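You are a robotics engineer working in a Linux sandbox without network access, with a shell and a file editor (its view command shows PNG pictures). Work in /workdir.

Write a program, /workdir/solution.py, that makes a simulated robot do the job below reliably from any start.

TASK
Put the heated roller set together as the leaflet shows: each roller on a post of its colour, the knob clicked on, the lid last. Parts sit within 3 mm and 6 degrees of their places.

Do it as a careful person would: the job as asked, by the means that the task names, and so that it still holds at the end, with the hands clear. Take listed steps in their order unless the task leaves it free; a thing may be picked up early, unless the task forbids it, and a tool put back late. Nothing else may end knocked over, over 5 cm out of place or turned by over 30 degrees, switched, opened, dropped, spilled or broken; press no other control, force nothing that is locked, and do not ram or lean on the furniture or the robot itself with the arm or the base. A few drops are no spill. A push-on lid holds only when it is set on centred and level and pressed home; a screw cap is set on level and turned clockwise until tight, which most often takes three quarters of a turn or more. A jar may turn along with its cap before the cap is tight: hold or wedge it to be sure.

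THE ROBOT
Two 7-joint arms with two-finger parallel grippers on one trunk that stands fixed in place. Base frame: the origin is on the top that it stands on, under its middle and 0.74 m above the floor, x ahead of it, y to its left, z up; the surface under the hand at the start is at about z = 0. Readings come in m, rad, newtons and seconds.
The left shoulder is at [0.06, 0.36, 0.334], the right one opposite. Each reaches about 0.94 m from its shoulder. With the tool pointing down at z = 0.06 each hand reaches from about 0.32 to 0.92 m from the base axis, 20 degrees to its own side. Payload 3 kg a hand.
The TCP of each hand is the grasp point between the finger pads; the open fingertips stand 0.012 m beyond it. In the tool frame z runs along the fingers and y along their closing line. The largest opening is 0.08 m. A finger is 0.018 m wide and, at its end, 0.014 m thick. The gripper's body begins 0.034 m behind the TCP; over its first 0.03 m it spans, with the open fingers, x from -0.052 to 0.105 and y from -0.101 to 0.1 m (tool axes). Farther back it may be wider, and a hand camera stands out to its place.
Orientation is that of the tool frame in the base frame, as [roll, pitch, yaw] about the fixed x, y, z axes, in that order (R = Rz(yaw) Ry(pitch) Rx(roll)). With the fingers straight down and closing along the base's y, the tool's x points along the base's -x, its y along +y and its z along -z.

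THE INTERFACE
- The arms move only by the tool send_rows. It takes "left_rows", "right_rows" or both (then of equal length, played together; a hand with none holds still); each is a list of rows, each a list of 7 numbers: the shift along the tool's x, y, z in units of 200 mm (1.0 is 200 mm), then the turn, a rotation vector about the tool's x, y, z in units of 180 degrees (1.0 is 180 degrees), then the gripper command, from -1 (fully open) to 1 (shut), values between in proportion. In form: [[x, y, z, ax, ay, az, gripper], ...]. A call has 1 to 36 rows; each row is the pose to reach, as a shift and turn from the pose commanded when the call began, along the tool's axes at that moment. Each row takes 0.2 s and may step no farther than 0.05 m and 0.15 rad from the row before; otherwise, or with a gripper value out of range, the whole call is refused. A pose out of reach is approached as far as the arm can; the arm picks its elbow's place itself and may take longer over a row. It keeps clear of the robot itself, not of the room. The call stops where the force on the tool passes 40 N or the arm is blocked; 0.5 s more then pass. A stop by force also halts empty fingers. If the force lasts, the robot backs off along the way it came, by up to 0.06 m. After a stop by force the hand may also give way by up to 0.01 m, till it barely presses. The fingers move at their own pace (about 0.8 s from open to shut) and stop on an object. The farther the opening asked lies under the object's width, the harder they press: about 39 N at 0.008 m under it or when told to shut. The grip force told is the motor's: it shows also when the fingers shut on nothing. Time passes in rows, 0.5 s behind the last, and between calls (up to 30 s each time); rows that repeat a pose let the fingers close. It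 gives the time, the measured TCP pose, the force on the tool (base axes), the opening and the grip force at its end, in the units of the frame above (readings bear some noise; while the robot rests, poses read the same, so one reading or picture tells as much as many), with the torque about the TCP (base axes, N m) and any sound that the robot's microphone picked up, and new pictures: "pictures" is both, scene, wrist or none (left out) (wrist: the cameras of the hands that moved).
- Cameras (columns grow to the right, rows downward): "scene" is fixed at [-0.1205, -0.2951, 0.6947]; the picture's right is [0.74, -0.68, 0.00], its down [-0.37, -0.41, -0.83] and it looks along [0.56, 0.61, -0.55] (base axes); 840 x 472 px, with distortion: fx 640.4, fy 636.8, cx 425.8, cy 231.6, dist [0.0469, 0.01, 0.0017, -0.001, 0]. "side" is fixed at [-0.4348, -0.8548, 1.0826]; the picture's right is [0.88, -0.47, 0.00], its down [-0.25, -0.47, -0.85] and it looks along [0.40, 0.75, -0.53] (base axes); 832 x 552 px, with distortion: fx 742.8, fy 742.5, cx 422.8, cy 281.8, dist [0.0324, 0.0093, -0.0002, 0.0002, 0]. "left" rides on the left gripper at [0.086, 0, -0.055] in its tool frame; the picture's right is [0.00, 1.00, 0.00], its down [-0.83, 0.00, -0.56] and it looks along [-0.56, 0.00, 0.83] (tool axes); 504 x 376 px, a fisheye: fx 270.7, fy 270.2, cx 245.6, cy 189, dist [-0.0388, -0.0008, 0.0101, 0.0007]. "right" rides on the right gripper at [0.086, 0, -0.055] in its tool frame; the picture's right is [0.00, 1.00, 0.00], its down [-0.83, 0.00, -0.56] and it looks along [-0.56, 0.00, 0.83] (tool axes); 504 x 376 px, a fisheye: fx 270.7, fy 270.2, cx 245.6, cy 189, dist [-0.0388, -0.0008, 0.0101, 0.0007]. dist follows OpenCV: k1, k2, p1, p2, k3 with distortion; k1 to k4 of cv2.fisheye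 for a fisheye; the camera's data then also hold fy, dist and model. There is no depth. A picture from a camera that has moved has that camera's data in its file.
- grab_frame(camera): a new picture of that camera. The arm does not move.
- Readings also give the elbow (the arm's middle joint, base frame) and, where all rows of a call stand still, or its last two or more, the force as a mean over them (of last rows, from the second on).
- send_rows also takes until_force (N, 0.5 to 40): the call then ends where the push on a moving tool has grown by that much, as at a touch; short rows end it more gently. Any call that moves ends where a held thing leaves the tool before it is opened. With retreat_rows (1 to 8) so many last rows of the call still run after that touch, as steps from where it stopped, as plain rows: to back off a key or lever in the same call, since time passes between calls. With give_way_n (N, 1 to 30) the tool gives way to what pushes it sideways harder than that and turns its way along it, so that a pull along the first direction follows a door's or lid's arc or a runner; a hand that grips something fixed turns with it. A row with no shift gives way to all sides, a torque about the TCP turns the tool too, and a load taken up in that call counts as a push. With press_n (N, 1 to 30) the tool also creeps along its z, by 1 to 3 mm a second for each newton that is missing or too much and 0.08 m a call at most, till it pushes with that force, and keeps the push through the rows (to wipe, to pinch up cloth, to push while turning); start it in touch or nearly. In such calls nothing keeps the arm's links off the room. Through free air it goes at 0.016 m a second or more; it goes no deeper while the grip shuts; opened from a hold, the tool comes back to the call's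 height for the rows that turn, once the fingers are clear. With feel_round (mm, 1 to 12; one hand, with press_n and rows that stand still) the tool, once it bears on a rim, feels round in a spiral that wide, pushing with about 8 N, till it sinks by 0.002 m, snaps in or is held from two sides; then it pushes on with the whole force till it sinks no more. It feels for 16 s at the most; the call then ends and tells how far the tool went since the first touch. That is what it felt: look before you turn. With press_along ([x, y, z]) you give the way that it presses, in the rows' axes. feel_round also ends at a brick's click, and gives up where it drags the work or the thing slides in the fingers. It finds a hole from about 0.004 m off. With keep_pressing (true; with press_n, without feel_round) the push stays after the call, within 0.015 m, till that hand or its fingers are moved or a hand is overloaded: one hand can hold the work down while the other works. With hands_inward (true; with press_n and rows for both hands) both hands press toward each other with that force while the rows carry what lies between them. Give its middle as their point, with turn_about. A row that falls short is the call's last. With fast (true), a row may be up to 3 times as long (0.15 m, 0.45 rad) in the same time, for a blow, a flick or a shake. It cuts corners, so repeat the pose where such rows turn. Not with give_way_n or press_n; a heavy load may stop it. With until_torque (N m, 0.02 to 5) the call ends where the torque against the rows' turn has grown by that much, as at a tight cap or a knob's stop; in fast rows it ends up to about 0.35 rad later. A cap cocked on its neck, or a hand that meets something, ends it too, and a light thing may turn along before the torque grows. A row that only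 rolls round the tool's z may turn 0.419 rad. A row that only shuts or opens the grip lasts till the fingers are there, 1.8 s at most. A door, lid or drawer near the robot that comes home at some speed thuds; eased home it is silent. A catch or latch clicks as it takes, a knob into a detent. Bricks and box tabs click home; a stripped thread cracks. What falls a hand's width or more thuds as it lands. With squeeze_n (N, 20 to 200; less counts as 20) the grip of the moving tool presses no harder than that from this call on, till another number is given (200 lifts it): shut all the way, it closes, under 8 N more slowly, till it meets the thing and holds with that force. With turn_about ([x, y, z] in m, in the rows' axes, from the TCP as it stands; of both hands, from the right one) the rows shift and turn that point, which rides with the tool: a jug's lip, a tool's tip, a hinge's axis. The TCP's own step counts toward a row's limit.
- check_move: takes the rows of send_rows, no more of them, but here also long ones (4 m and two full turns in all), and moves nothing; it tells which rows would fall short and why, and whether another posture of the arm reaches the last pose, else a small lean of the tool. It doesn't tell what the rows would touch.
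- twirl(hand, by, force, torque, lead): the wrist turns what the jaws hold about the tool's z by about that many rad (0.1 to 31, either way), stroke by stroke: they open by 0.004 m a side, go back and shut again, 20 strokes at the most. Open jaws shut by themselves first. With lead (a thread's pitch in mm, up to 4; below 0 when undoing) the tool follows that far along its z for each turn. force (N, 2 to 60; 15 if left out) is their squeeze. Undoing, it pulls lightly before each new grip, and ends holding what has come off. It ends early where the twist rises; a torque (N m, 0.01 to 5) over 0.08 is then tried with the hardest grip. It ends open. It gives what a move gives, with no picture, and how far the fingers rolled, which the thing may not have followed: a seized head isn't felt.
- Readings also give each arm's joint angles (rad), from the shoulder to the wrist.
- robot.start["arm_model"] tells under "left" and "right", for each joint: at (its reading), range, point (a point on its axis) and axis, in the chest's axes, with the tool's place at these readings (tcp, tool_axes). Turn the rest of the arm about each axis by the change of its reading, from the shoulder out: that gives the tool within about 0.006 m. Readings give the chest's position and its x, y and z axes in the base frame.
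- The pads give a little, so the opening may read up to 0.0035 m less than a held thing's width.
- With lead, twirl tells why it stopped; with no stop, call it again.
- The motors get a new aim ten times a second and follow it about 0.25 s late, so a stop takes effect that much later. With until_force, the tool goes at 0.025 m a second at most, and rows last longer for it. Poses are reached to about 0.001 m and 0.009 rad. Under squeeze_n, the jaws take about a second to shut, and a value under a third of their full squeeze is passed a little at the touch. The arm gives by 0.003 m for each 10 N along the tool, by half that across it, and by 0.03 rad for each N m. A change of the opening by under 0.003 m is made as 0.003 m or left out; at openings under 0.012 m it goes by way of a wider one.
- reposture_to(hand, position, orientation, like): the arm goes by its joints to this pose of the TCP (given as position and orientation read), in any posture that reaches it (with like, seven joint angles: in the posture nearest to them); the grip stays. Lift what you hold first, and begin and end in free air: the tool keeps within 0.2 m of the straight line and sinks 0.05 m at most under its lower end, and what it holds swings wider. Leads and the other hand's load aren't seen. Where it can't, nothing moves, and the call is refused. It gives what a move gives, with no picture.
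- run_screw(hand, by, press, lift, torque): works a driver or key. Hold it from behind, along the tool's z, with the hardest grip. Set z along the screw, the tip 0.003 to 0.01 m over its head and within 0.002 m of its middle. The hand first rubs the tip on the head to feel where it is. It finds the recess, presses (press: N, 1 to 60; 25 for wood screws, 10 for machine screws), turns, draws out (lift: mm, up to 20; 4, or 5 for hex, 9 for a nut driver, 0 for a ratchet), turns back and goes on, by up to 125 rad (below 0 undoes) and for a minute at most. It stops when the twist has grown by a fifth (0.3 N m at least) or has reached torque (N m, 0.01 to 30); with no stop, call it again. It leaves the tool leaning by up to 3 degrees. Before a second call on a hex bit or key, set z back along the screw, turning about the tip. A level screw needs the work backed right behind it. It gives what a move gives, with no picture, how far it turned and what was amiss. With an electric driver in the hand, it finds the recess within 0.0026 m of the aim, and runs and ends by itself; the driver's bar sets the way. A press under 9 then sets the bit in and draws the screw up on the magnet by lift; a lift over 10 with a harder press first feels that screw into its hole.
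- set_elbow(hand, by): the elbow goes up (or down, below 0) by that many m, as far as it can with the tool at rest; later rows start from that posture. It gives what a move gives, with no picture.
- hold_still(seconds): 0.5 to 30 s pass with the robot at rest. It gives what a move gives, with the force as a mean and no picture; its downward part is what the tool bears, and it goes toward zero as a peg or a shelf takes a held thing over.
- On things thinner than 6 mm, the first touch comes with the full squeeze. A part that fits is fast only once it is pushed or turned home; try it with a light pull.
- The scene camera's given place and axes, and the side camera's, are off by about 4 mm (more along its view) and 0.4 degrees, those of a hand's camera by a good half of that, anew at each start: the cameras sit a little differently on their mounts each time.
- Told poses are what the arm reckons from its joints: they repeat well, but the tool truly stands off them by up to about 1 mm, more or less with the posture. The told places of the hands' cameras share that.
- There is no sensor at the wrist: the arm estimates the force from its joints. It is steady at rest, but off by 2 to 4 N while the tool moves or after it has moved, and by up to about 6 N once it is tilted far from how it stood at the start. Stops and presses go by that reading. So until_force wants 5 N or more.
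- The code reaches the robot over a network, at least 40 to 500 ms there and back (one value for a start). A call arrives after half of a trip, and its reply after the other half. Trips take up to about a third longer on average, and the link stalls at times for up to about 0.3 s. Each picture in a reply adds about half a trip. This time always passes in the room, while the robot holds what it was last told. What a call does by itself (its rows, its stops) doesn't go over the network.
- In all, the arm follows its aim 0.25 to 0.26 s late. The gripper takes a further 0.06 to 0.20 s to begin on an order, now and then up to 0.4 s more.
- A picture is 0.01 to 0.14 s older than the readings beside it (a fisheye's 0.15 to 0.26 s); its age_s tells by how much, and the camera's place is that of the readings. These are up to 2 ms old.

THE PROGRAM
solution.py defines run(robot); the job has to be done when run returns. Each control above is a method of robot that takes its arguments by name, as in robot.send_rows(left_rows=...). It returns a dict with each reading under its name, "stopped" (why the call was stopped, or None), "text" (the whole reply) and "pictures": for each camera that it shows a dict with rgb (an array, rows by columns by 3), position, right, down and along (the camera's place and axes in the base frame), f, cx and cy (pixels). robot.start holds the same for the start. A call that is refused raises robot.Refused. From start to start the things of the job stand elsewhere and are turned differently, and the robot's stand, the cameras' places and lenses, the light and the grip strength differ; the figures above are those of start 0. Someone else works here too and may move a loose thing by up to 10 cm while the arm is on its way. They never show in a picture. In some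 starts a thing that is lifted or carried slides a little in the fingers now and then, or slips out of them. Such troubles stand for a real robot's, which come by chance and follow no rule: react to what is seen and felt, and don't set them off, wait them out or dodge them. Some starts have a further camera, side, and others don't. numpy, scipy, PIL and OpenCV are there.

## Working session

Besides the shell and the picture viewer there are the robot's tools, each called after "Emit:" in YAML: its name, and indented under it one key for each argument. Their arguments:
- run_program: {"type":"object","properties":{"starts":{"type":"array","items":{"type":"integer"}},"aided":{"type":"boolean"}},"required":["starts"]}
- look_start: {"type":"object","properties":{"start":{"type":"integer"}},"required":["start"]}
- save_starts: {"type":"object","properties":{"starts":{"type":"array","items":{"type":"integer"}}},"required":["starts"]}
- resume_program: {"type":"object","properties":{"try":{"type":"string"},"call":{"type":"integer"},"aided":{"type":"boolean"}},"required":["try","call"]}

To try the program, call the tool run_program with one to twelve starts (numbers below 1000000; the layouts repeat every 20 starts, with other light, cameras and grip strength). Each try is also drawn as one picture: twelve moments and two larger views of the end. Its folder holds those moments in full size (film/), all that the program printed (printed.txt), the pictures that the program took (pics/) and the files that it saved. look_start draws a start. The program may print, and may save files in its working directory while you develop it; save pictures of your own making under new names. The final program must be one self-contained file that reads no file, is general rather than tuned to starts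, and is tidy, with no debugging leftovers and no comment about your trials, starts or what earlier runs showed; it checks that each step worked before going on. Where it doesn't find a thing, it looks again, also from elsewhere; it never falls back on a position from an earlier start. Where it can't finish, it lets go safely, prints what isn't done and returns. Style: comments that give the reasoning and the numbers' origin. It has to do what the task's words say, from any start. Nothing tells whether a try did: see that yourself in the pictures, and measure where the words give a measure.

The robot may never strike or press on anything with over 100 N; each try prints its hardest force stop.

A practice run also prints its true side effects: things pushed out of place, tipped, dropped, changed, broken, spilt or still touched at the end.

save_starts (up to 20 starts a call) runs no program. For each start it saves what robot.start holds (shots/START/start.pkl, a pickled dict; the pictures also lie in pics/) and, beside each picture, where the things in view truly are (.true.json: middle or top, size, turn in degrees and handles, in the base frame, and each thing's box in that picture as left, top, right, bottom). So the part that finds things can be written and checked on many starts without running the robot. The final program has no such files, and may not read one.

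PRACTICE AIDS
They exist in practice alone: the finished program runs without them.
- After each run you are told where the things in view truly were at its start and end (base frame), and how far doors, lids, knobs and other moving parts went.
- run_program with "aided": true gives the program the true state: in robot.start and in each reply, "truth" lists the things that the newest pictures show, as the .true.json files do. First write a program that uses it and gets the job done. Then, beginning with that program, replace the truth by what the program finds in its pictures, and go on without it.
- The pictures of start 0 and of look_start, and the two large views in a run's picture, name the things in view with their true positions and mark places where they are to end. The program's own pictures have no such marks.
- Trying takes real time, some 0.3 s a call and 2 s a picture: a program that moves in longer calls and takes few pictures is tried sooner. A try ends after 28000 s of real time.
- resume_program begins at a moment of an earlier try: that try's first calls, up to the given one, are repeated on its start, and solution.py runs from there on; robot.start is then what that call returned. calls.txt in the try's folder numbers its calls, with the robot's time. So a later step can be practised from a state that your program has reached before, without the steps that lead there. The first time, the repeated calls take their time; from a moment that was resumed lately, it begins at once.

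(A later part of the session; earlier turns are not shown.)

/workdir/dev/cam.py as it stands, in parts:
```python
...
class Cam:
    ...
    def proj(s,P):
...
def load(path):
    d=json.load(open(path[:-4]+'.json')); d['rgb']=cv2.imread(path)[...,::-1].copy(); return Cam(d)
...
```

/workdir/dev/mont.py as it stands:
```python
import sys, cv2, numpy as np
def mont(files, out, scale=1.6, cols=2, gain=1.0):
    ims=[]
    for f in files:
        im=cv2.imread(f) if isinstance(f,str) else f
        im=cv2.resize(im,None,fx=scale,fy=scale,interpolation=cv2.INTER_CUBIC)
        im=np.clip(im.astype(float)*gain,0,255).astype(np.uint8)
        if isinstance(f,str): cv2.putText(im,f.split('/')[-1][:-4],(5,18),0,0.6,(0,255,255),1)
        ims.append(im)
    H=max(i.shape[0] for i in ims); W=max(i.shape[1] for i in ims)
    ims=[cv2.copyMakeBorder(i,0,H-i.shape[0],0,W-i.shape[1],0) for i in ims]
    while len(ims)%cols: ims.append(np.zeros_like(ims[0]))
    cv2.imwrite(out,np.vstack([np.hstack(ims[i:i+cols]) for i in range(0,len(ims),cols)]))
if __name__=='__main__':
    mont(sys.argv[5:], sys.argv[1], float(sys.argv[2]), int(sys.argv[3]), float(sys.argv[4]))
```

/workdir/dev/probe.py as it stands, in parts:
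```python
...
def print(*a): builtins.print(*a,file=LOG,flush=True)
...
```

```bash
cd /workdir; for s in 28 29 30; do echo == $s; grep -E '^(PROBE|WALL|HEARD|STOP|stops so|go.*left the tool)' runs/013_start$s/log.txt | sed 's/the force on the tool//; s/changed by as much.*//' | cut -c1-110 | uniq; done; ls runs/013_start28/pics | grep left.png | tr '\n' ' '
```

```text
== 28
STOP 6 [0.3277 0.5752 0.076 ] [-0.4, -0.7, 1.2]   
STOP 12 [0.3274 0.5751 0.0721] [-0.4, -0.1, 3.0]  
STOP 16 [0.3272 0.575  0.0723] [0.5, -0.2, 2.0]  
STOP 20 [0.3274 0.575  0.0718] [-4.7, -5.9, 14.6]  
HEARD : snap
STOP 25 [0.3267 0.5744 0.0705] [-1.7, -2.6, 2.9]   
STOP 6 [0.4511 0.0503 0.0255] [-0.8, -0.6, 0.9]   
STOP 6 [0.3283 0.4249 0.0832] [0.7, -0.5, 3.4]   
PROBE 0 0 [0.4235 0.4965 0.1413] [0.1, 0.0, 0.2]
PROBE 2 0 [0.4254 0.495  0.1468] [1.6, 1.4, -0.2]
PROBE -2 0 [0.4228 0.4953 0.1463] [1.7, 1.5, -0.7]
PROBE 0 2 [0.4237 0.4963 0.1412] [-0.5, -1.2, -0.5]
PROBE 0 -2 [0.424  0.4932 0.1469] [1.6, -0.5, -0.2]
PROBE 4 0 [0.4278 0.4946 0.149 ] [-0.5, -1.3, -1.7]
PROBE 0 4 [0.4247 0.4981 0.1469] [-0.7, -0.6, -0.4]
PROBE 0 -4 [0.4239 0.492  0.1454] [-0.1, 0.1, -0.4]
PROBE -4 0 [0.421  0.4952 0.1502] [2.9, 0.5, -0.2]
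WALL [1, 0, 0] [0.4235 0.4965 0.1444] [1.0, 1.8, -0.4] True
WALL [-1, 0, 0] [0.4231 0.4969 0.1437] [2.3, 2.5, 1.3] True
WALL [0, 1, 0] [0.4232 0.4979 0.142 ] [0.3, -2.6, 0.3] True
WALL [0, -1, 0] [0.4234 0.4969 0.1425] [1.4, 2.8, -0.9] True
PROBE end [0.4238 0.4963 0.1409]
== 29
STOP 6 [0.3274 0.5753 0.0716] [-0.3, -0.1, 0.9]   
STOP 12 [0.3274 0.5754 0.0716] [-0.6, -0.6, 1.5]  
STOP 16 [0.3278 0.5753 0.0716] [-1.0, 0.6, 0.0]  
STOP 20 [0.3277 0.5754 0.0715] [-2.0, 0.8, 2.3]  
HEARD : snap
STOP 25 [0.3274 0.5745 0.0704] [-3.1, -1.5, -0.2]  
STOP 6 [0.4522 0.0518 0.0242] [-0.4, -0.2, 1.1]   
STOP 6 [0.3268 0.4244 0.0884] [0.0, 0.2, -0.2]  
PROBE 0 0 [0.4242 0.4943 0.1426] [-0.6, 0.5, -0.7]
PROBE 2 0 [0.4251 0.4951 0.1475] [-0.9, 0.3, -2.6]
PROBE -2 0 [0.4236 0.4949 0.1428] [-0.1, 0.3, -2.3]
PROBE 0 2 [0.4237 0.4957 0.1477] [-0.7, 1.0, -2.9]
PROBE 0 -2 [0.4234 0.4944 0.1427] [0.2, 1.0, -1.7]
PROBE 4 0 [0.4281 0.4951 0.1506] [-0.4, 0.3, -1.9]
PROBE 0 4 [0.4241 0.4995 0.1463] [-0.7, 0.0, -0.6]
PROBE 0 -4 [0.4236 0.4901 0.1485] [0.2, 0.8, -2.8]
PROBE -4 0 [0.4207 0.4955 0.1503] [1.1, 1.2, -0.8]
WALL [1, 0, 0] [0.4261 0.494  0.1444] [-0.9, 1.7, -2.4] True
WALL [-1, 0, 0] [0.4213 0.4943 0.1441] [1.3, 0.1, -2.6] True
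WALL [0, 1, 0] [0.4245 0.4953 0.1437] [-0.2, -0.3, -3.6] True
WALL [0, -1, 0] [0.4246 0.4934 0.144 ] [-0.8, 2.6, -2.8] True
PROBE end [0.4237 0.4945 0.1428]
== 30
STOP 6 [0.3278 0.5749 0.0769] [-0.3, 0.4, 1.1]   
STOP 12 [0.3275 0.5751 0.0725] [-0.4, 0.3, 2.7]  
STOP 16 [0.3277 0.575  0.0725] [-1.0, 0.4, 2.8]  
STOP 20 [0.3278 0.575  0.0725] [-1.7, 0.8, 4.3]  
HEARD : snap
STOP 25 [0.3272 0.5747 0.0714] [-2.5, -0.1, -1.0]  
go [0.22 0.68 0.17] err [  1.2   0.4 -73.7] [-0.09  0.09  0.19] F [0.3, 1.3, -2.0] w 0.0172 q [0.482, -0.12, -
STOP 6 [0.4495 0.0499 0.0196] [-0.1, -0.2, 0.9] None
STOP 6 [0.3272 0.4244 0.0746] [0.2, 0.4, -0.7] None
go [0.385 0.727 0.22 ] err [ -1.2   0.5 -12.7] [-0.21 -0.23  0.09] F [0.5, 1.2, -1.9] w 0.0 q [-0.529, 0.014, 
PROBE 0 0 [0.4243 0.4948 0.136 ] [0.2, 1.2, 0.9]
PROBE 2 0 [0.4257 0.495  0.1353] [0.9, 1.1, 1.0]
PROBE -2 0 [0.4223 0.4952 0.1361] [0.3, -0.3, 0.5]
PROBE 0 2 [0.4238 0.4969 0.1363] [0.8, 0.1, 1.1]
PROBE 0 -2 [0.4241 0.4935 0.1364] [0.3, 1.6, 0.3]
PROBE 4 0 [0.4283 0.4945 0.136 ] [0.5, -0.3, 0.5]
PROBE 0 4 [0.4234 0.4992 0.1358] [0.5, 0.3, 0.7]
PROBE 0 -4 [0.4246 0.4908 0.1355] [0.9, 1.1, 0.6]
PROBE -4 0 [0.4201 0.4948 0.1366] [0.5, 0.5, 2.0]
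WALL [1, 0, 0] [0.4309 0.4952 0.1364] [0.2, 1.1, -0.7] False
WALL [-1, 0, 0] [0.4205 0.4952 0.1371] [1.4, -0.5, -1.0] False
WALL [0, 1, 0] [0.4254 0.5004 0.1367] [0.8, 0.4, -0.4] False
WALL [0, -1, 0] [0.4253 0.4892 0.1366] [1.0, 2.8, -0.2] False
PROBE end [0.426  0.4953 0.1288]
000_left.png 002_left.png 004_left.png 005_left.png 007_left.png 008_left.png 009_left.png 011_left.png 013_left.png 016_left.png 020_left.png 024_left.png 032_left.png 034_left.png 037_left.png 041_left.png 051_left.png 055_left.png 059_left.png 063_left.png 065_left.png 067_left.png 068_left.png 070_left.png 072_left.png 074_left.png 076_left.png 124_left.png 126_left.png 131_left.png 134_left.png 138_left.png 142_left.png 
```

```bash
cd /workdir; grep -E '^go' runs/013_start30/log.txt | sed 's/q \[[^]]*\]//; s/stopped in row/row/' | cut -c1-150 | grep -B3 'the held'; ls runs/013_start30/pics | grep left.png | tr '\n' ' '; A=($(ls runs/013_start30/pics/*left.png)); B=($(ls runs/013_start28/pics/*left.png)); C=($(ls runs/013_start29/pics/*left.png)); python3 dev/mont.py tmp/a.png 0.76 4 1.3 ${A[14]} ${A[15]} ${A[23]} ${A[24]} ${A[25]} ${A[26]} ${B[18]} ${B[19]} ${C[18]} ${C[19]} ${B[28]} ${B[29]}
```

```text
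go [0.22 0.68 0.08] err [1.1 1.1 0.6] [-0.09  0.32 -0.05] F [0.7, 0.0, 0.8] w 0.0636  None
go [0.22  0.68  0.037] err [0.6 0.7 0.6] [-0.09  0.32 -0.05] F [-0.3, 1.7, 1.4] w 0.0636  None
go [0.22  0.68  0.037] err [0.6 0.8 0.6] [0.43 0.2  0.11] F [0.8, 0.7, 0.3] w 0.0512  None
go [0.22 0.68 0.17] err [  1.2   0.4 -73.7] [-0.09  0.09  0.19] F [0.3, 1.3, -2.0] w 0.0172  row 4 (left hand): the held thing left the tool; the comm
--
go [0.385 0.727 0.14 ] err [-0.7  0.4 -0.7] [-0.21 -0.23  0.21] F [-0.7, 0.5, 0.8] w 0.0397  None
go [0.385 0.727 0.102] err [-1.2  1.  -0.2] [-0.21 -0.23  0.21] F [0.1, 0.3, 0.8] w 0.0397  None
go [0.385 0.727 0.102] err [-1.2  0.6 -0.4] [-0.09 -0.23  0.09] F [0.2, -0.3, 1.7] w 0.0158  None
go [0.385 0.727 0.22 ] err [ -1.2   0.5 -12.7] [-0.21 -0.23  0.09] F [0.5, 1.2, -1.9] w 0.0  row 6 (left hand): the held thing left the tool; the comm
000_left.png 002_left.png 004_left.png 005_left.png 007_left.png 008_left.png 010_left.png 011_left.png 013_left.png 016_left.png 020_left.png 024_left.png 032_left.png 035_left.png 037_left.png 041_left.png 051_left.png 055_left.png 059_left.png 063_left.png 066_left.png 067_left.png 069_left.png 070_left.png 073_left.png 074_left.png 077_left.png 126_left.png 128_left.png 133_left.png 136_left.png 139_left.png 143_left.png 
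```

View /workdir/tmp/a.png

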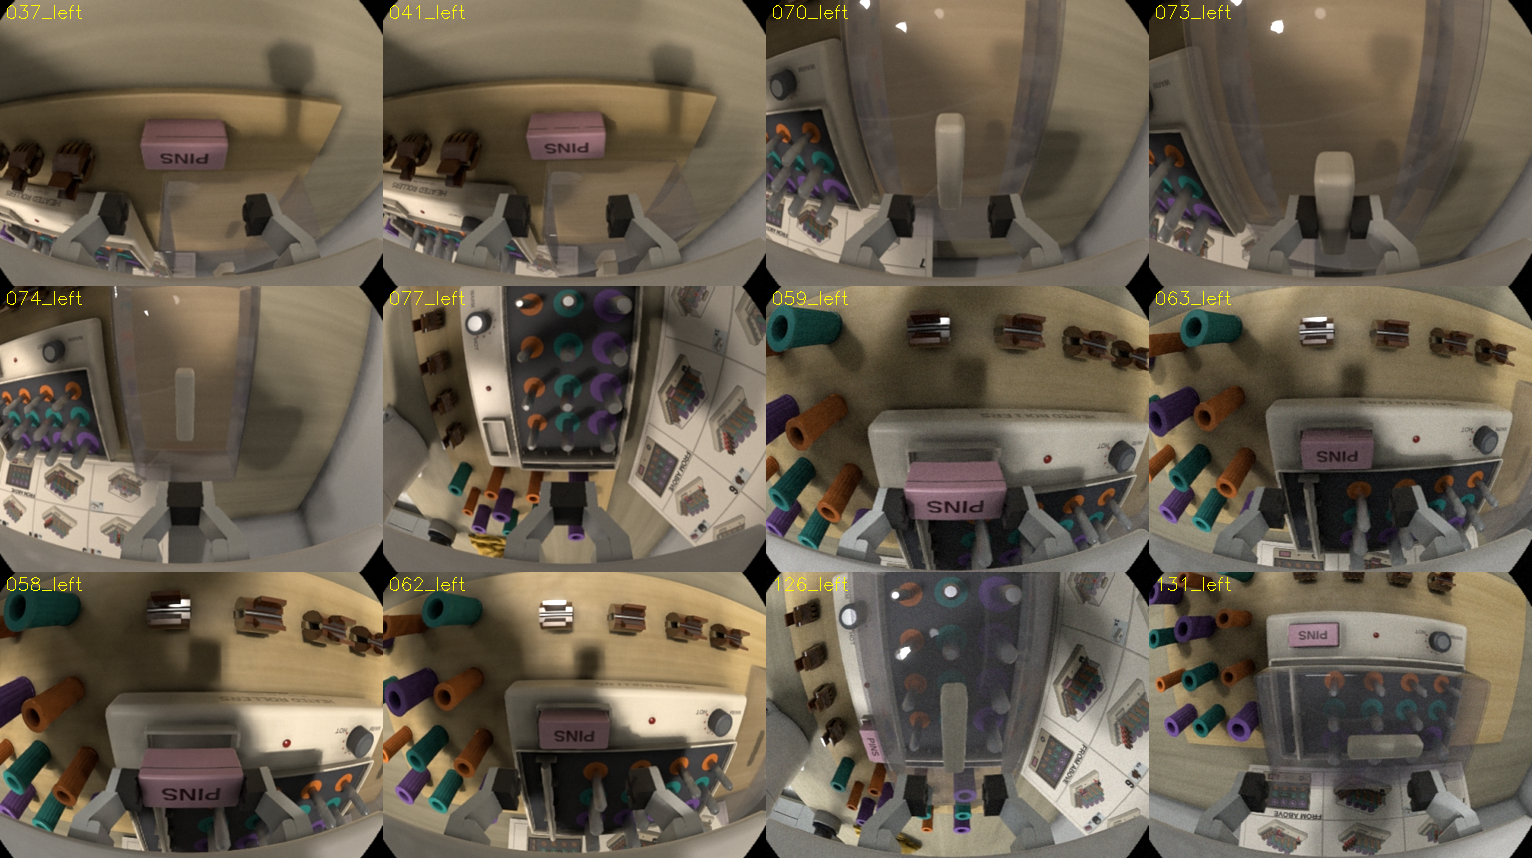

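```bash
mkdir -p /workdir/src; cd /workdir; cat runs/013_start28/pics/004_left.json; echo; cat > src/a_geometry.py <<'E'
import itertools

import cv2
import numpy as np
from scipy.spatial import ConvexHull
from scipy.spatial.transform import Rotation

MM = 1e-3
DEG = np.pi / 180
UP = np.array([0.0, 0.0, 1.0])


# ---------------------------------------------------------------- poses and solids

def pose(position=(0, 0, 0), axes=np.eye(3)):
    T = np.eye(4)
    T[:3, :3], T[:3, 3] = axes, position
    return T


def turn(x=0.0, y=0.0, z=0.0):
    """The matrix of a rotation vector."""
    return cv2.Rodrigues(np.array([x, y, z], float))[0]


def turn_of(R):
    return Rotation.from_matrix(R).as_rotvec()


def inverse(T):
    return pose(-T[:3, :3].T @ T[:3, 3], T[:3, :3].T)


def moved(T, points):
    return points @ T[:3, :3].T + T[:3, 3]


def shifted(T, x=0.0, y=0.0, z=0.0):
    return pose(T[:3, 3] + (x, y, z), T[:3, :3])


def unit(v):
    return v / np.maximum(np.linalg.norm(v, axis=-1, keepdims=True), 1e-12)


def tilt(T):
    return np.arccos(np.clip(T[2, 2], -1, 1))


class Solid:
    """A convex piece given by its corners in mm. A flat one only marks a surface.
    Its outline is followed in the pictures if it has a look."""

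    def __init__(self, corners, look=None):
        self.corners = np.array(corners, float) * MM
        self.look = look
        self.centre = (self.corners.min(0) + self.corners.max(0)) / 2
        self.radius = np.linalg.norm(self.corners - self.centre, axis=1).max()
        self.flat = np.ptp(self.corners, axis=0).min() == 0
        if not self.flat:
            self.planes = np.unique(ConvexHull(self.corners).equations.round(6), axis=0)

    def heights(self, T, points):
        """How far points lie outside each face, with the solid's frame at T."""
        return moved(inverse(T), points) @ self.planes[:, :3].T + self.planes[:, 3]

    def gap(self, T, points):
        return self.heights(T, points).max(-1)

    def entry(self, T, eye, points, margin=0.0):
        """Where the rays from eye (0) through points (1) enter it; inf if they miss."""
        start = self.heights(T, eye) - margin
        fall = start - (self.heights(T, points) - margin)
        with np.errstate(divide="ignore", invalid="ignore"):
            cut = start / fall
        enter = np.where(fall > 0, cut, 0).max(-1)
        leave = np.where(fall < 0, cut, np.inf).min(-1)
        return np.where(enter < leave, enter, np.inf)


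def box(x, y, z):
    return list(itertools.product(x, y, z))


def lathe(*rings, x=0.0, y=0.0):
    """Corners of a round piece with an upright axis, from (radius, z) pairs."""
    angles = np.arange(32) * np.pi / 16
    return [(x + r * np.cos(a), y + r * np.sin(a), z) for r, z in rings for a in angles]


def prism(half_length, profile):
    """Corners of a (y, z) profile drawn out along x."""
    return [(x, y, z) for x in (-half_length, half_length) for y, z in profile]
E
cat > dev/tone.py <<'E'
import sys,glob; sys.path.insert(0,'/workdir/dev')
from cam import *
np.set_printoptions(precision=2,suppress=True,linewidth=200)
def disc(c,r,n=24): t=np.arange(n)*2*np.pi/n; return np.array(c)+r*np.c_[np.cos(t),np.sin(t),0*t]
def rect(c,a,b): return np.array([[c[0]+x,c[1]+y,c[2]] for x in np.linspace(-a,a,6) for y in np.linspace(-b,b,6)])
S=dict(purple=np.vstack([disc((*p,.074),.014) for p in((.441,.32),(.297,.251),(.441,.182))]),teal=np.vstack([disc((*p,.074),.0115) for p in((.369,.251),(.441,.251),(.225,.32))]),
 orange=np.vstack([disc((*p,.074),.0093) for p in((.369,.32),(.297,.32),(.369,.182))]),pring=np.vstack([disc((.465,.447+.047*k,.052),.014) for k in range(4)]),
 clip=np.vstack([rect((.24+s,y,.035),.002,.008) for y in(.41,.47,.53,.59) for s in(-.008,.008)]),pink=rect((.22,.68,.038),.008,.022),knob=disc((.22,.765,.026),.0105),cap=disc((.22,.765,.028),.004),
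 handle=rect((.385,.727,.1),.025,.004),lid=np.vstack([rect((.385,.727+s,.084),.03,.004) for s in(-.03,.03)]),board=np.vstack([rect((.205,.5,.012),.006,.1),rect((.28,.5,.012),.006,.1)]),table=rect((.16,.7,0),.01,.1),white=rect((.328,.52,.052),.012,.012),deck=rect((.44,.42,.052),.03,.002))
F=sorted(glob.glob('/workdir/runs/013_start*/pics/00[245]_left.png'))+[f'/workdir/shots/{i}/pics/000_left.png' for i in range(20)]
F=[f for f in F if glob.glob(f)] 
out={k:[] for k in S}
for f in F:
    c=load(f); im=np.log(cv2.GaussianBlur(c.rgb.astype(np.float32),(0,0),.8)+6); T=np.dstack([im.mean(2),im[...,0]-im[...,1],im[...,2]-im[...,1]])
    for k,P in S.items():
        uv=np.round(c.proj(P)).astype(int); ok=(np.hypot(*(uv-[246,189]).T)<200)&(uv[:,1]>3)&(uv[:,1]<255)
        if ok.mean()>.6: out[k].append(np.median(T[uv[ok,1],uv[ok,0]],0))
for k,v in out.items():
    v=np.array(v); v=np.c_[v,v[:,1]+v[:,2],v[:,1]-v[:,2]]
    print('%-7s'%k,len(v),' | '.join('%s %5.2f %5.2f %5.2f'%(n,*np.percentile(v[:,i],[0,50,100])) for i,n in enumerate(('L','a','b','a+b','a-b'))))
E
ls shots/3 shots/3/pics 2>/dev/null | head -20; python3 dev/tone.py
```

```text
{"position": [0.3048, 0.6789, 0.3258], "right": [0.0003, 1.0, 0.0028], "down": [0.9866, -0.0007, 0.1628], "along": [0.1628, 0.0027, -0.9866], "f": 270.7, "cx": 245.6, "cy": 189.0, "fy": 270.2, "dist": [-0.0388, -0.0008, 0.0101, 0.0007], "model": "fisheye", "age_s": 0.21}
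shots/3:
pics
start.pkl

shots/3/pics:
000_left.json
000_left.png
000_left.true.json
000_right.json
000_right.png
000_right.true.json
000_scene.json
000_scene.png
000_scene.true.json
000_side.json
000_side.png
000_side.true.json
purple  8 L  4.24  4.56  4.75 | a  0.19  0.30  0.31 | b  0.33  0.49  0.55 | a+b  0.64  0.78  0.84 | a-b -0.30 -0.19 -0.02
teal    12 L  3.96  4.41  4.64 | a -0.86 -0.76 -0.52 | b -0.11 -0.08 -0.03 | a+b -0.94 -0.84 -0.62 | a-b -0.78 -0.67 -0.42
orange  12 L  3.91  4.36  4.78 | a  0.34  0.50  0.55 | b -0.67 -0.62 -0.46 | a+b -0.18 -0.13 -0.03 | a-b  0.80  1.15  1.20
pring   14 L  3.83  4.10  4.56 | a  0.16  0.26  0.34 | b  0.40  0.47  0.56 | a+b  0.62  0.73  0.82 | a-b -0.32 -0.19 -0.10
clip    18 L  3.34  3.53  4.25 | a  0.22  0.31  0.44 | b -0.45 -0.35 -0.25 | a+b -0.10 -0.04  0.00 | a-b  0.47  0.66  0.88
pink    12 L  4.26  4.46  5.11 | a  0.18  0.23  0.32 | b  0.02  0.06  0.10 | a+b  0.24  0.28  0.34 | a-b  0.08  0.18  0.30
knob    12 L  3.87  4.07  4.63 | a -0.07  0.04  0.13 | b -0.18 -0.06 -0.01 | a+b -0.13 -0.04 -0.00 | a-b -0.06  0.09  0.26
cap     12 L  4.06  4.21  4.96 | a -0.06  0.01  0.09 | b -0.09 -0.03  0.01 | a+b -0.08 -0.02  0.00 | a-b -0.06  0.03  0.18
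handle  6 L  4.70  5.08  5.15 | a -0.04  0.04  0.08 | b -0.14 -0.11 -0.05 | a+b -0.09 -0.07 -0.05 | a-b  0.02  0.16  0.21
lid     7 L  4.20  4.47  4.62 | a  0.04  0.12  0.15 | b -0.27 -0.22 -0.18 | a+b -0.15 -0.10 -0.08 | a-b  0.22  0.35  0.39
board   17 L  3.86  4.35  4.73 | a  0.05  0.14  0.22 | b -0.37 -0.32 -0.25 | a+b -0.21 -0.19 -0.14 | a-b  0.30  0.46  0.57
table   12 L  4.26  4.43  4.83 | a -0.02  0.05  0.13 | b -0.22 -0.17 -0.13 | a+b -0.15 -0.12 -0.08 | a-b  0.11  0.22  0.35
white   21 L  4.67  4.92  5.28 | a -0.03  0.05  0.12 | b -0.16 -0.11 -0.02 | a+b -0.11 -0.06 -0.00 | a-b  0.04  0.16  0.27
deck    17 L  3.55  3.89  4.12 | a -0.10 -0.01  0.08 | b -0.04  0.01  0.10 | a+b -0.07  0.02  0.07 | a-b -0.17 -0.00  0.09
```

```bash
cd /workdir; ls; ls dev src runs; cat src/a_geometry.py
```

```text
dev
pics
runs
shots
solution.py
src
start0
tmp
dev:
cam.py
geo.py
kin.py
lib0.py
mont.py
probe.py
stat.py
tone.py

runs:
002_start9
003_start6
004_start6
005_start6
006_start6
007_start0
007_start3
007_start6
007_start9
008_start6
009_start20
009_start21
010_start22
010_start23
010_start24
010_start25
010_start26
010_start27
011_start25
012_start25
013_start28
013_start29
013_start30

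src:
a_geometry.py
import itertools

import cv2
import numpy as np
from scipy.spatial import ConvexHull
from scipy.spatial.transform import Rotation

MM = 1e-3
DEG = np.pi / 180
UP = np.array([0.0, 0.0, 1.0])


# ---------------------------------------------------------------- poses and solids

def pose(position=(0, 0, 0), axes=np.eye(3)):
    T = np.eye(4)
    T[:3, :3], T[:3, 3] = axes, position
    return T


def turn(x=0.0, y=0.0, z=0.0):
    """The matrix of a rotation vector."""
    return cv2.Rodrigues(np.array([x, y, z], float))[0]


def turn_of(R):
    return Rotation.from_matrix(R).as_rotvec()


def inverse(T):
    return pose(-T[:3, :3].T @ T[:3, 3], T[:3, :3].T)


def moved(T, points):
    return points @ T[:3, :3].T + T[:3, 3]


def shifted(T, x=0.0, y=0.0, z=0.0):
    return pose(T[:3, 3] + (x, y, z), T[:3, :3])


def unit(v):
    return v / np.maximum(np.linalg.norm(v, axis=-1, keepdims=True), 1e-12)


def tilt(T):
    return np.arccos(np.clip(T[2, 2], -1, 1))


class Solid:
    """A convex piece given by its corners in mm. A flat one only marks a surface.
    Its outline is followed in the pictures if it has a look."""

    def __init__(self, corners, look=None):
        self.corners = np.array(corners, float) * MM
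        self.look = look
        self.centre = (self.corners.min(0) + self.corners.max(0)) / 2
        self.radius = np.linalg.norm(self.corners - self.centre, axis=1).max()
        self.flat = np.ptp(self.corners, axis=0).min() == 0
        if not self.flat:
            self.planes = np.unique(ConvexHull(self.corners).equations.round(6), axis=0)

    def heights(self, T, points):
        """How far points lie outside each face, with the solid's frame at T."""
        return moved(inverse(T), points) @ self.planes[:, :3].T + self.planes[:, 3]

    def gap(self, T, points):
        return self.heights(T, points).max(-1)

    def entry(self, T, eye, points, margin=0.0):
        """Where the rays from eye (0) through points (1) enter it; inf if they miss."""
        start = self.heights(T, eye) - margin
        fall = start - (self.heights(T, points) - margin)
        with np.errstate(divide="ignore", invalid="ignore"):
            cut = start / fall
        enter = np.where(fall > 0, cut, 0).max(-1)
        leave = np.where(fall < 0, cut, np.inf).min(-1)
        return np.where(enter < leave, enter, np.inf)


def box(x, y, z):
    return list(itertools.product(x, y, z))


def lathe(*rings, x=0.0, y=0.0):
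    """Corners of a round piece with an upright axis, from (radius, z) pairs."""
    angles = np.arange(32) * np.pi / 16
    return [(x + r * np.cos(a), y + r * np.sin(a), z) for r, z in rings for a in angles]


def prism(half_length, profile):
    """Corners of a (y, z) profile drawn out along x."""
    return [(x, y, z) for x in (-half_length, half_length) for y, z in profile]
```

```bash
cd /workdir; cat dev/lib0.py; cat dev/cam.py; cat dev/geo.py
```

```text
import numpy as np, cv2, pickle, time
from scipy.spatial.transform import Rotation as Rot

def Rdown(yaw_deg=0.0, lean_deg=0.0, side_deg=0.0):
    """yaw 0: camera toward the robot, looking along +x. lean>0: camera looks more steeply down."""
    return Rot.from_euler('z', yaw_deg, degrees=True).as_matrix() @ np.diag([-1., 1., -1.]) @ Rot.from_euler('y', lean_deg, degrees=True).as_matrix() @ Rot.from_euler('x', side_deg, degrees=True).as_matrix()

class Arm:
    def __init__(s, robot, hand='left'):
        s.robot, s.hand = robot, hand
        s.last = robot.start
        s.p = np.array(s.last[hand+'_position'], float)
        s.R = Rot.from_euler('xyz', s.last[hand+'_orientation']).as_matrix()
        s.g = -1.0
    def meas(s):
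        return np.array(s.last[s.hand+'_position'], float), Rot.from_euler('xyz', s.last[s.hand+'_orientation']).as_matrix()
    def sync(s):
        s.p, s.R = s.meas()
    def rows(s, p, R, g, step=0.045, astep=0.14, hold=0):
        d = s.R.T @ (np.asarray(p) - s.p)
        rv = Rot.from_matrix(s.R.T @ R).as_rotvec()
        n = int(max(1, np.ceil(np.linalg.norm(d)/step), np.ceil(np.linalg.norm(rv)/astep)))
        rows = [list(d*k/n/0.2) + list(rv*k/n/np.pi) + [g] for k in range(1, n+1)]
        return rows + [rows[-1]]*hold
    def go(s, p, R=None, g=None, step=0.045, hold=0, **kw):
        R = s.R if R is None else R
        g = s.g if g is None else g
        rows = s.rows(p, R, g, step, hold=hold)
        s.last = s.robot.send_rows(**{s.hand+'_rows': [[float(x) for x in r] for r in rows]}, **kw)
        s.g = g
        s.p, s.R = np.array(p, float), R
        mp, mR = s.meas()
        print('go', np.round(p,4), 'err', np.round((mp-s.p)*1000,1), np.round(Rot.from_matrix(mR@s.R.T).as_rotvec(degrees=True),2), 'F', s.last[s.hand+'_contact_force'], 'w', s.last[s.hand+'_width'], 'q', s.last[s.hand+'_joint angles'], s.last['stopped'])
        if s.last['stopped']: print(s.last['text']); s.sync()
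        return s.last
    def check(s, p, R):
        d = s.R.T @ (np.asarray(p) - s.p)
        rv = Rot.from_matrix(s.R.T @ R).as_rotvec()
        return s.robot.check_move(**{s.hand+'_rows': [[float(x) for x in list(d/0.2)+list(rv/np.pi)+[s.g]]]})
import numpy as np, cv2, json, pickle
class Cam:
    def __init__(s, d):
        s.d=d
        s.rgb=d.get('rgb')
        s.p=np.array(d['position'],float)
        M=np.array([d['right'],d['down'],d['along']],float).T
        u,_,vt=np.linalg.svd(M); s.R=u@vt
        s.f=np.array([d['f'],d.get('fy',d['f'])]); s.c=np.array([d['cx'],d['cy']],float)
        s.k=np.array(d['dist'],float); s.fish=d['model']=='fisheye'
    def proj(s,P):
        q=(np.asarray(P,float)-s.p)@s.R
        if s.fish:
            r=np.hypot(q[...,0],q[...,1]); t=np.arctan2(r,q[...,2]); t2=t*t
            td=t*(1+t2*(s.k[0]+t2*(s.k[1]+t2*(s.k[2]+t2*s.k[3]))))
            return q[...,:2]*(td/np.maximum(r,1e-12))[...,None]*s.f+s.c
        x=q[...,0]/q[...,2]; y=q[...,1]/q[...,2]; r2=x*x+y*y; k=s.k
        g=1+r2*(k[0]+r2*(k[1]+r2*k[4]))
        return np.stack([x*g+2*k[2]*x*y+k[3]*(r2+2*x*x), y*g+k[2]*(r2+2*y*y)+2*k[3]*x*y],-1)*s.f+s.c
    def ray(s,uv):
        m=(np.asarray(uv,float)-s.c)/s.f
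        if s.fish:
            td=np.maximum(np.linalg.norm(m,axis=-1),1e-12); t=td.copy()
            for _ in range(12):
                t2=t*t; t=td/(1+t2*(s.k[0]+t2*(s.k[1]+t2*(s.k[2]+t2*s.k[3]))))
            q=np.concatenate([m*(np.sin(t)/td)[...,None],np.cos(t)[...,None]],-1)
        else:
            u=cv2.undistortPoints(m.reshape(-1,1,2),np.eye(3),s.k).reshape(m.shape)
            q=np.concatenate([u,np.ones(m.shape[:-1]+(1,))],-1); q/=np.linalg.norm(q,axis=-1,keepdims=True)
        return q@s.R.T
    def onz(s,uv,z):
        r=s.ray(uv); return s.p+r*((z-s.p[2])/r[...,2])[...,None]
def load(path):
    d=json.load(open(path[:-4]+'.json')); d['rgb']=cv2.imread(path)[...,::-1].copy(); return Cam(d)
def tri(obs):
    A=np.zeros((3,3)); b=np.zeros(3)
    for c,uv in obs:
        r=c.ray(uv); M=np.eye(3)-np.outer(r,r); A+=M; b+=M@c.p
    P=np.linalg.solve(A,b)
    return P,[np.round(c.proj(P)-uv,1).tolist() for c,uv in obs]
def topview(c,z,x0,x1,y0,y1,res=0.00025,grid=0.01,gain=1.3):
    """picture: up=+x, left=+y"""
    xs=x1-res*np.arange(round((x1-x0)/res)); ys=y1-res*np.arange(round((y1-y0)/res))
    X,Y=np.meshgrid(xs,ys,indexing='ij'); uv=c.proj(np.stack([X,Y,np.full_like(X,z)],-1)).astype(np.float32)
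    im=cv2.remap(c.rgb[...,::-1].copy(),uv[...,0],uv[...,1],cv2.INTER_CUBIC)
    im=np.clip(im*float(gain),0,255).astype(np.uint8)
    if grid:
        for x in np.arange(np.ceil(x0/grid-1e-6)*grid,x1,grid):
            r=int(round((x1-x)/res)); cv2.putText(im,'%d'%round(x*1000),(0,r+4),0,0.4,(0,255,255),1)
            for y in np.arange(np.ceil(y0/grid-1e-6)*grid,y1,grid):
                cv2.circle(im,(int(round((y1-y)/res)),r),1,(0,255,255),-1)
        for y in np.arange(np.ceil(y0/grid-1e-6)*grid,y1,grid):
            cv2.putText(im,'%d'%round(y*1000),(int((y1-y)/res)-12,10),0,0.4,(0,255,255),1)
    return im
# offline geometry measurement: parametric curves fitted to edges over many views
import sys; sys.path.insert(0,'/workdir/dev')
from cam import *
from scipy.spatial.transform import Rotation as Rot
from scipy.optimize import least_squares
import copy
W=dict(purple=(0,-1,1),teal=(-1,1,0),orange=(.7,0,-.7),white=(.33,.33,.33),red=(1,-1,0),dark=(-.33,-.33,-.33),pink=(1,-2,1),clip=(.4,-1,0))
def moved(c,m):
    d=copy.copy(c); d.p=c.p+c.R@m[:3]; d.R=c.R@Rot.from_rotvec(m[3:]).as_matrix(); return d
def edges(c,uv,n,w,L,thr=0.2):
    o=np.arange(-L-3,L+3.01,0.5); q=(uv[:,None]+o[None,:,None]*n[:,None]).astype(np.float32)
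    pr=cv2.remap(c.rgb.astype(np.float32),q[...,0],q[...,1],cv2.INTER_LINEAR)
    f=np.log(pr+6)@np.array(w,float)
    k=np.arange(6,len(o)-6); con=(f[:,k-4]+f[:,k-3]+f[:,k-2]-f[:,k+2]-f[:,k+3]-f[:,k+4])/3
    j=np.argmax(con*np.exp(-(o[k]/(1.5*L))**2),1); i=np.arange(len(uv)); cc=con[i,j]; j=k[j]
    win=pr[i[:,None],j[:,None]+np.arange(-5,6)]; a=win[:,:2].mean(1); b=win[:,-2:].mean(1)
    t=np.clip(((win-b[:,None])*(a-b)[:,None]).sum(-1)/(((a-b)**2).sum(-1)[:,None]+1e-6),-.1,1.1)
    d=o[j]-2.75+t.sum(1)*0.5
    ok=(cc>thr)&(uv[:,0]>8)&(uv[:,0]<c.rgb.shape[1]-8)&(uv[:,1]>8)&(uv[:,1]<c.rgb.shape[0]-8)
    if c.fish: ok&=~((uv[:,1]>250)&(np.abs(uv[:,0]-246)>85))&(uv[:,1]<345)
    return d,ok
def circle(c,r,n=40):
    t=np.linspace(0,2*np.pi,n,endpoint=False); N=np.c_[np.cos(t),np.sin(t),0*t]; return np.array(c)+r*N,np.c_[-N[:,1],N[:,0],0*t],N
def line(a,b,N,n=40):
    a,b=np.array(a,float),np.array(b,float); t=np.linspace(0.04,0.96,n)[:,None]; return a+t*(b-a),np.tile((b-a)/np.linalg.norm(b-a),(n,1)),np.tile(np.array(N,float),(n,1))
def fit(cams,model,g0,free,mount=None,fitmount=True,Ls=(6,4,3,2,2),prior=None,verbose=True):
    g=dict(g0); m=np.zeros(6) if mount is None else np.array(mount)
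    for L in Ls:
        obs=[]
        for ci,c0 in enumerate(cams):
            c=moved(c0,m)
            for k,(P,T,N,col,cond) in enumerate(model(g)):
                if cond is not None and not cond(c.p): continue
                uv=c.proj(P); t=c.proj(P+T*1e-4)-uv; n=np.c_[-t[:,1],t[:,0]]; n/=np.linalg.norm(n,axis=1)[:,None]
                n*=np.sign(((c.proj(P+N*1e-4)-uv)*n).sum(1))[:,None]
                d,ok=edges(c,uv,n,W[col],L); ok&=np.linalg.norm(P-c.p,axis=1)<0.4
                if ok.any(): obs.append((ci,k,ok,(uv+d[:,None]*n)[ok],n[ok]))
        def res(x,split=False):
            gg=dict(g); gg.update(zip(free,x[:len(free)]/1000)); mm=x[len(free):]/1000 if fitmount else m
            M=model(gg); cs=[moved(c,mm) for c in cams]
            r=[((cs[ci].proj(M[k][0][ok])-e)*n).sum(1) for ci,k,ok,e,n in obs]
            if split: return r
            if prior: r.append(np.array(prior(gg,mm)))
            return np.concatenate(r)
        x0=np.r_[[g[k] for k in free],m if fitmount else []]*1000
        s=least_squares(res,x0,loss='cauchy',f_scale=0.5,max_nfev=8)
        g.update(zip(free,s.x[:len(free)]/1000))
        if fitmount: m=s.x[len(free):]/1000
    r=res(s.x,True)
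    if verbose:
        print({k:round(float(g[k])*1000,2) for k in free}); print('mount',np.round(m*1000,2),'median res',np.median(np.abs(np.concatenate(r))),len(np.concatenate(r)))
    return g,m,obs,r
def draw(c,model,g,m,s=3):
    c=moved(c,m); im=cv2.resize(c.rgb[...,::-1],None,fx=s,fy=s,interpolation=cv2.INTER_CUBIC); im=np.clip(im*1.4,0,255).astype(np.uint8)
    for P,T,N,col,cond in model(g):
        for u in (c.proj(P)+.5)*s-.5: cv2.circle(im,(int(round(u[0])),int(round(u[1]))),1,(0,255,0),-1)
    return im
def cams6():
    D='/workdir/runs/004_start6/pics/%03d_left.png'
    C={n:load(D%n) for n in (1,2,3,5,6,7,9,10,11,13,14,15,17,18,19,21,22,24,25,27,28)}
    D='/workdir/runs/003_start6/pics/%03d_left.png'
    C.update({100+n:load(D%n) for n in (32,33,34,36,37,38,40,41)}); return C
```

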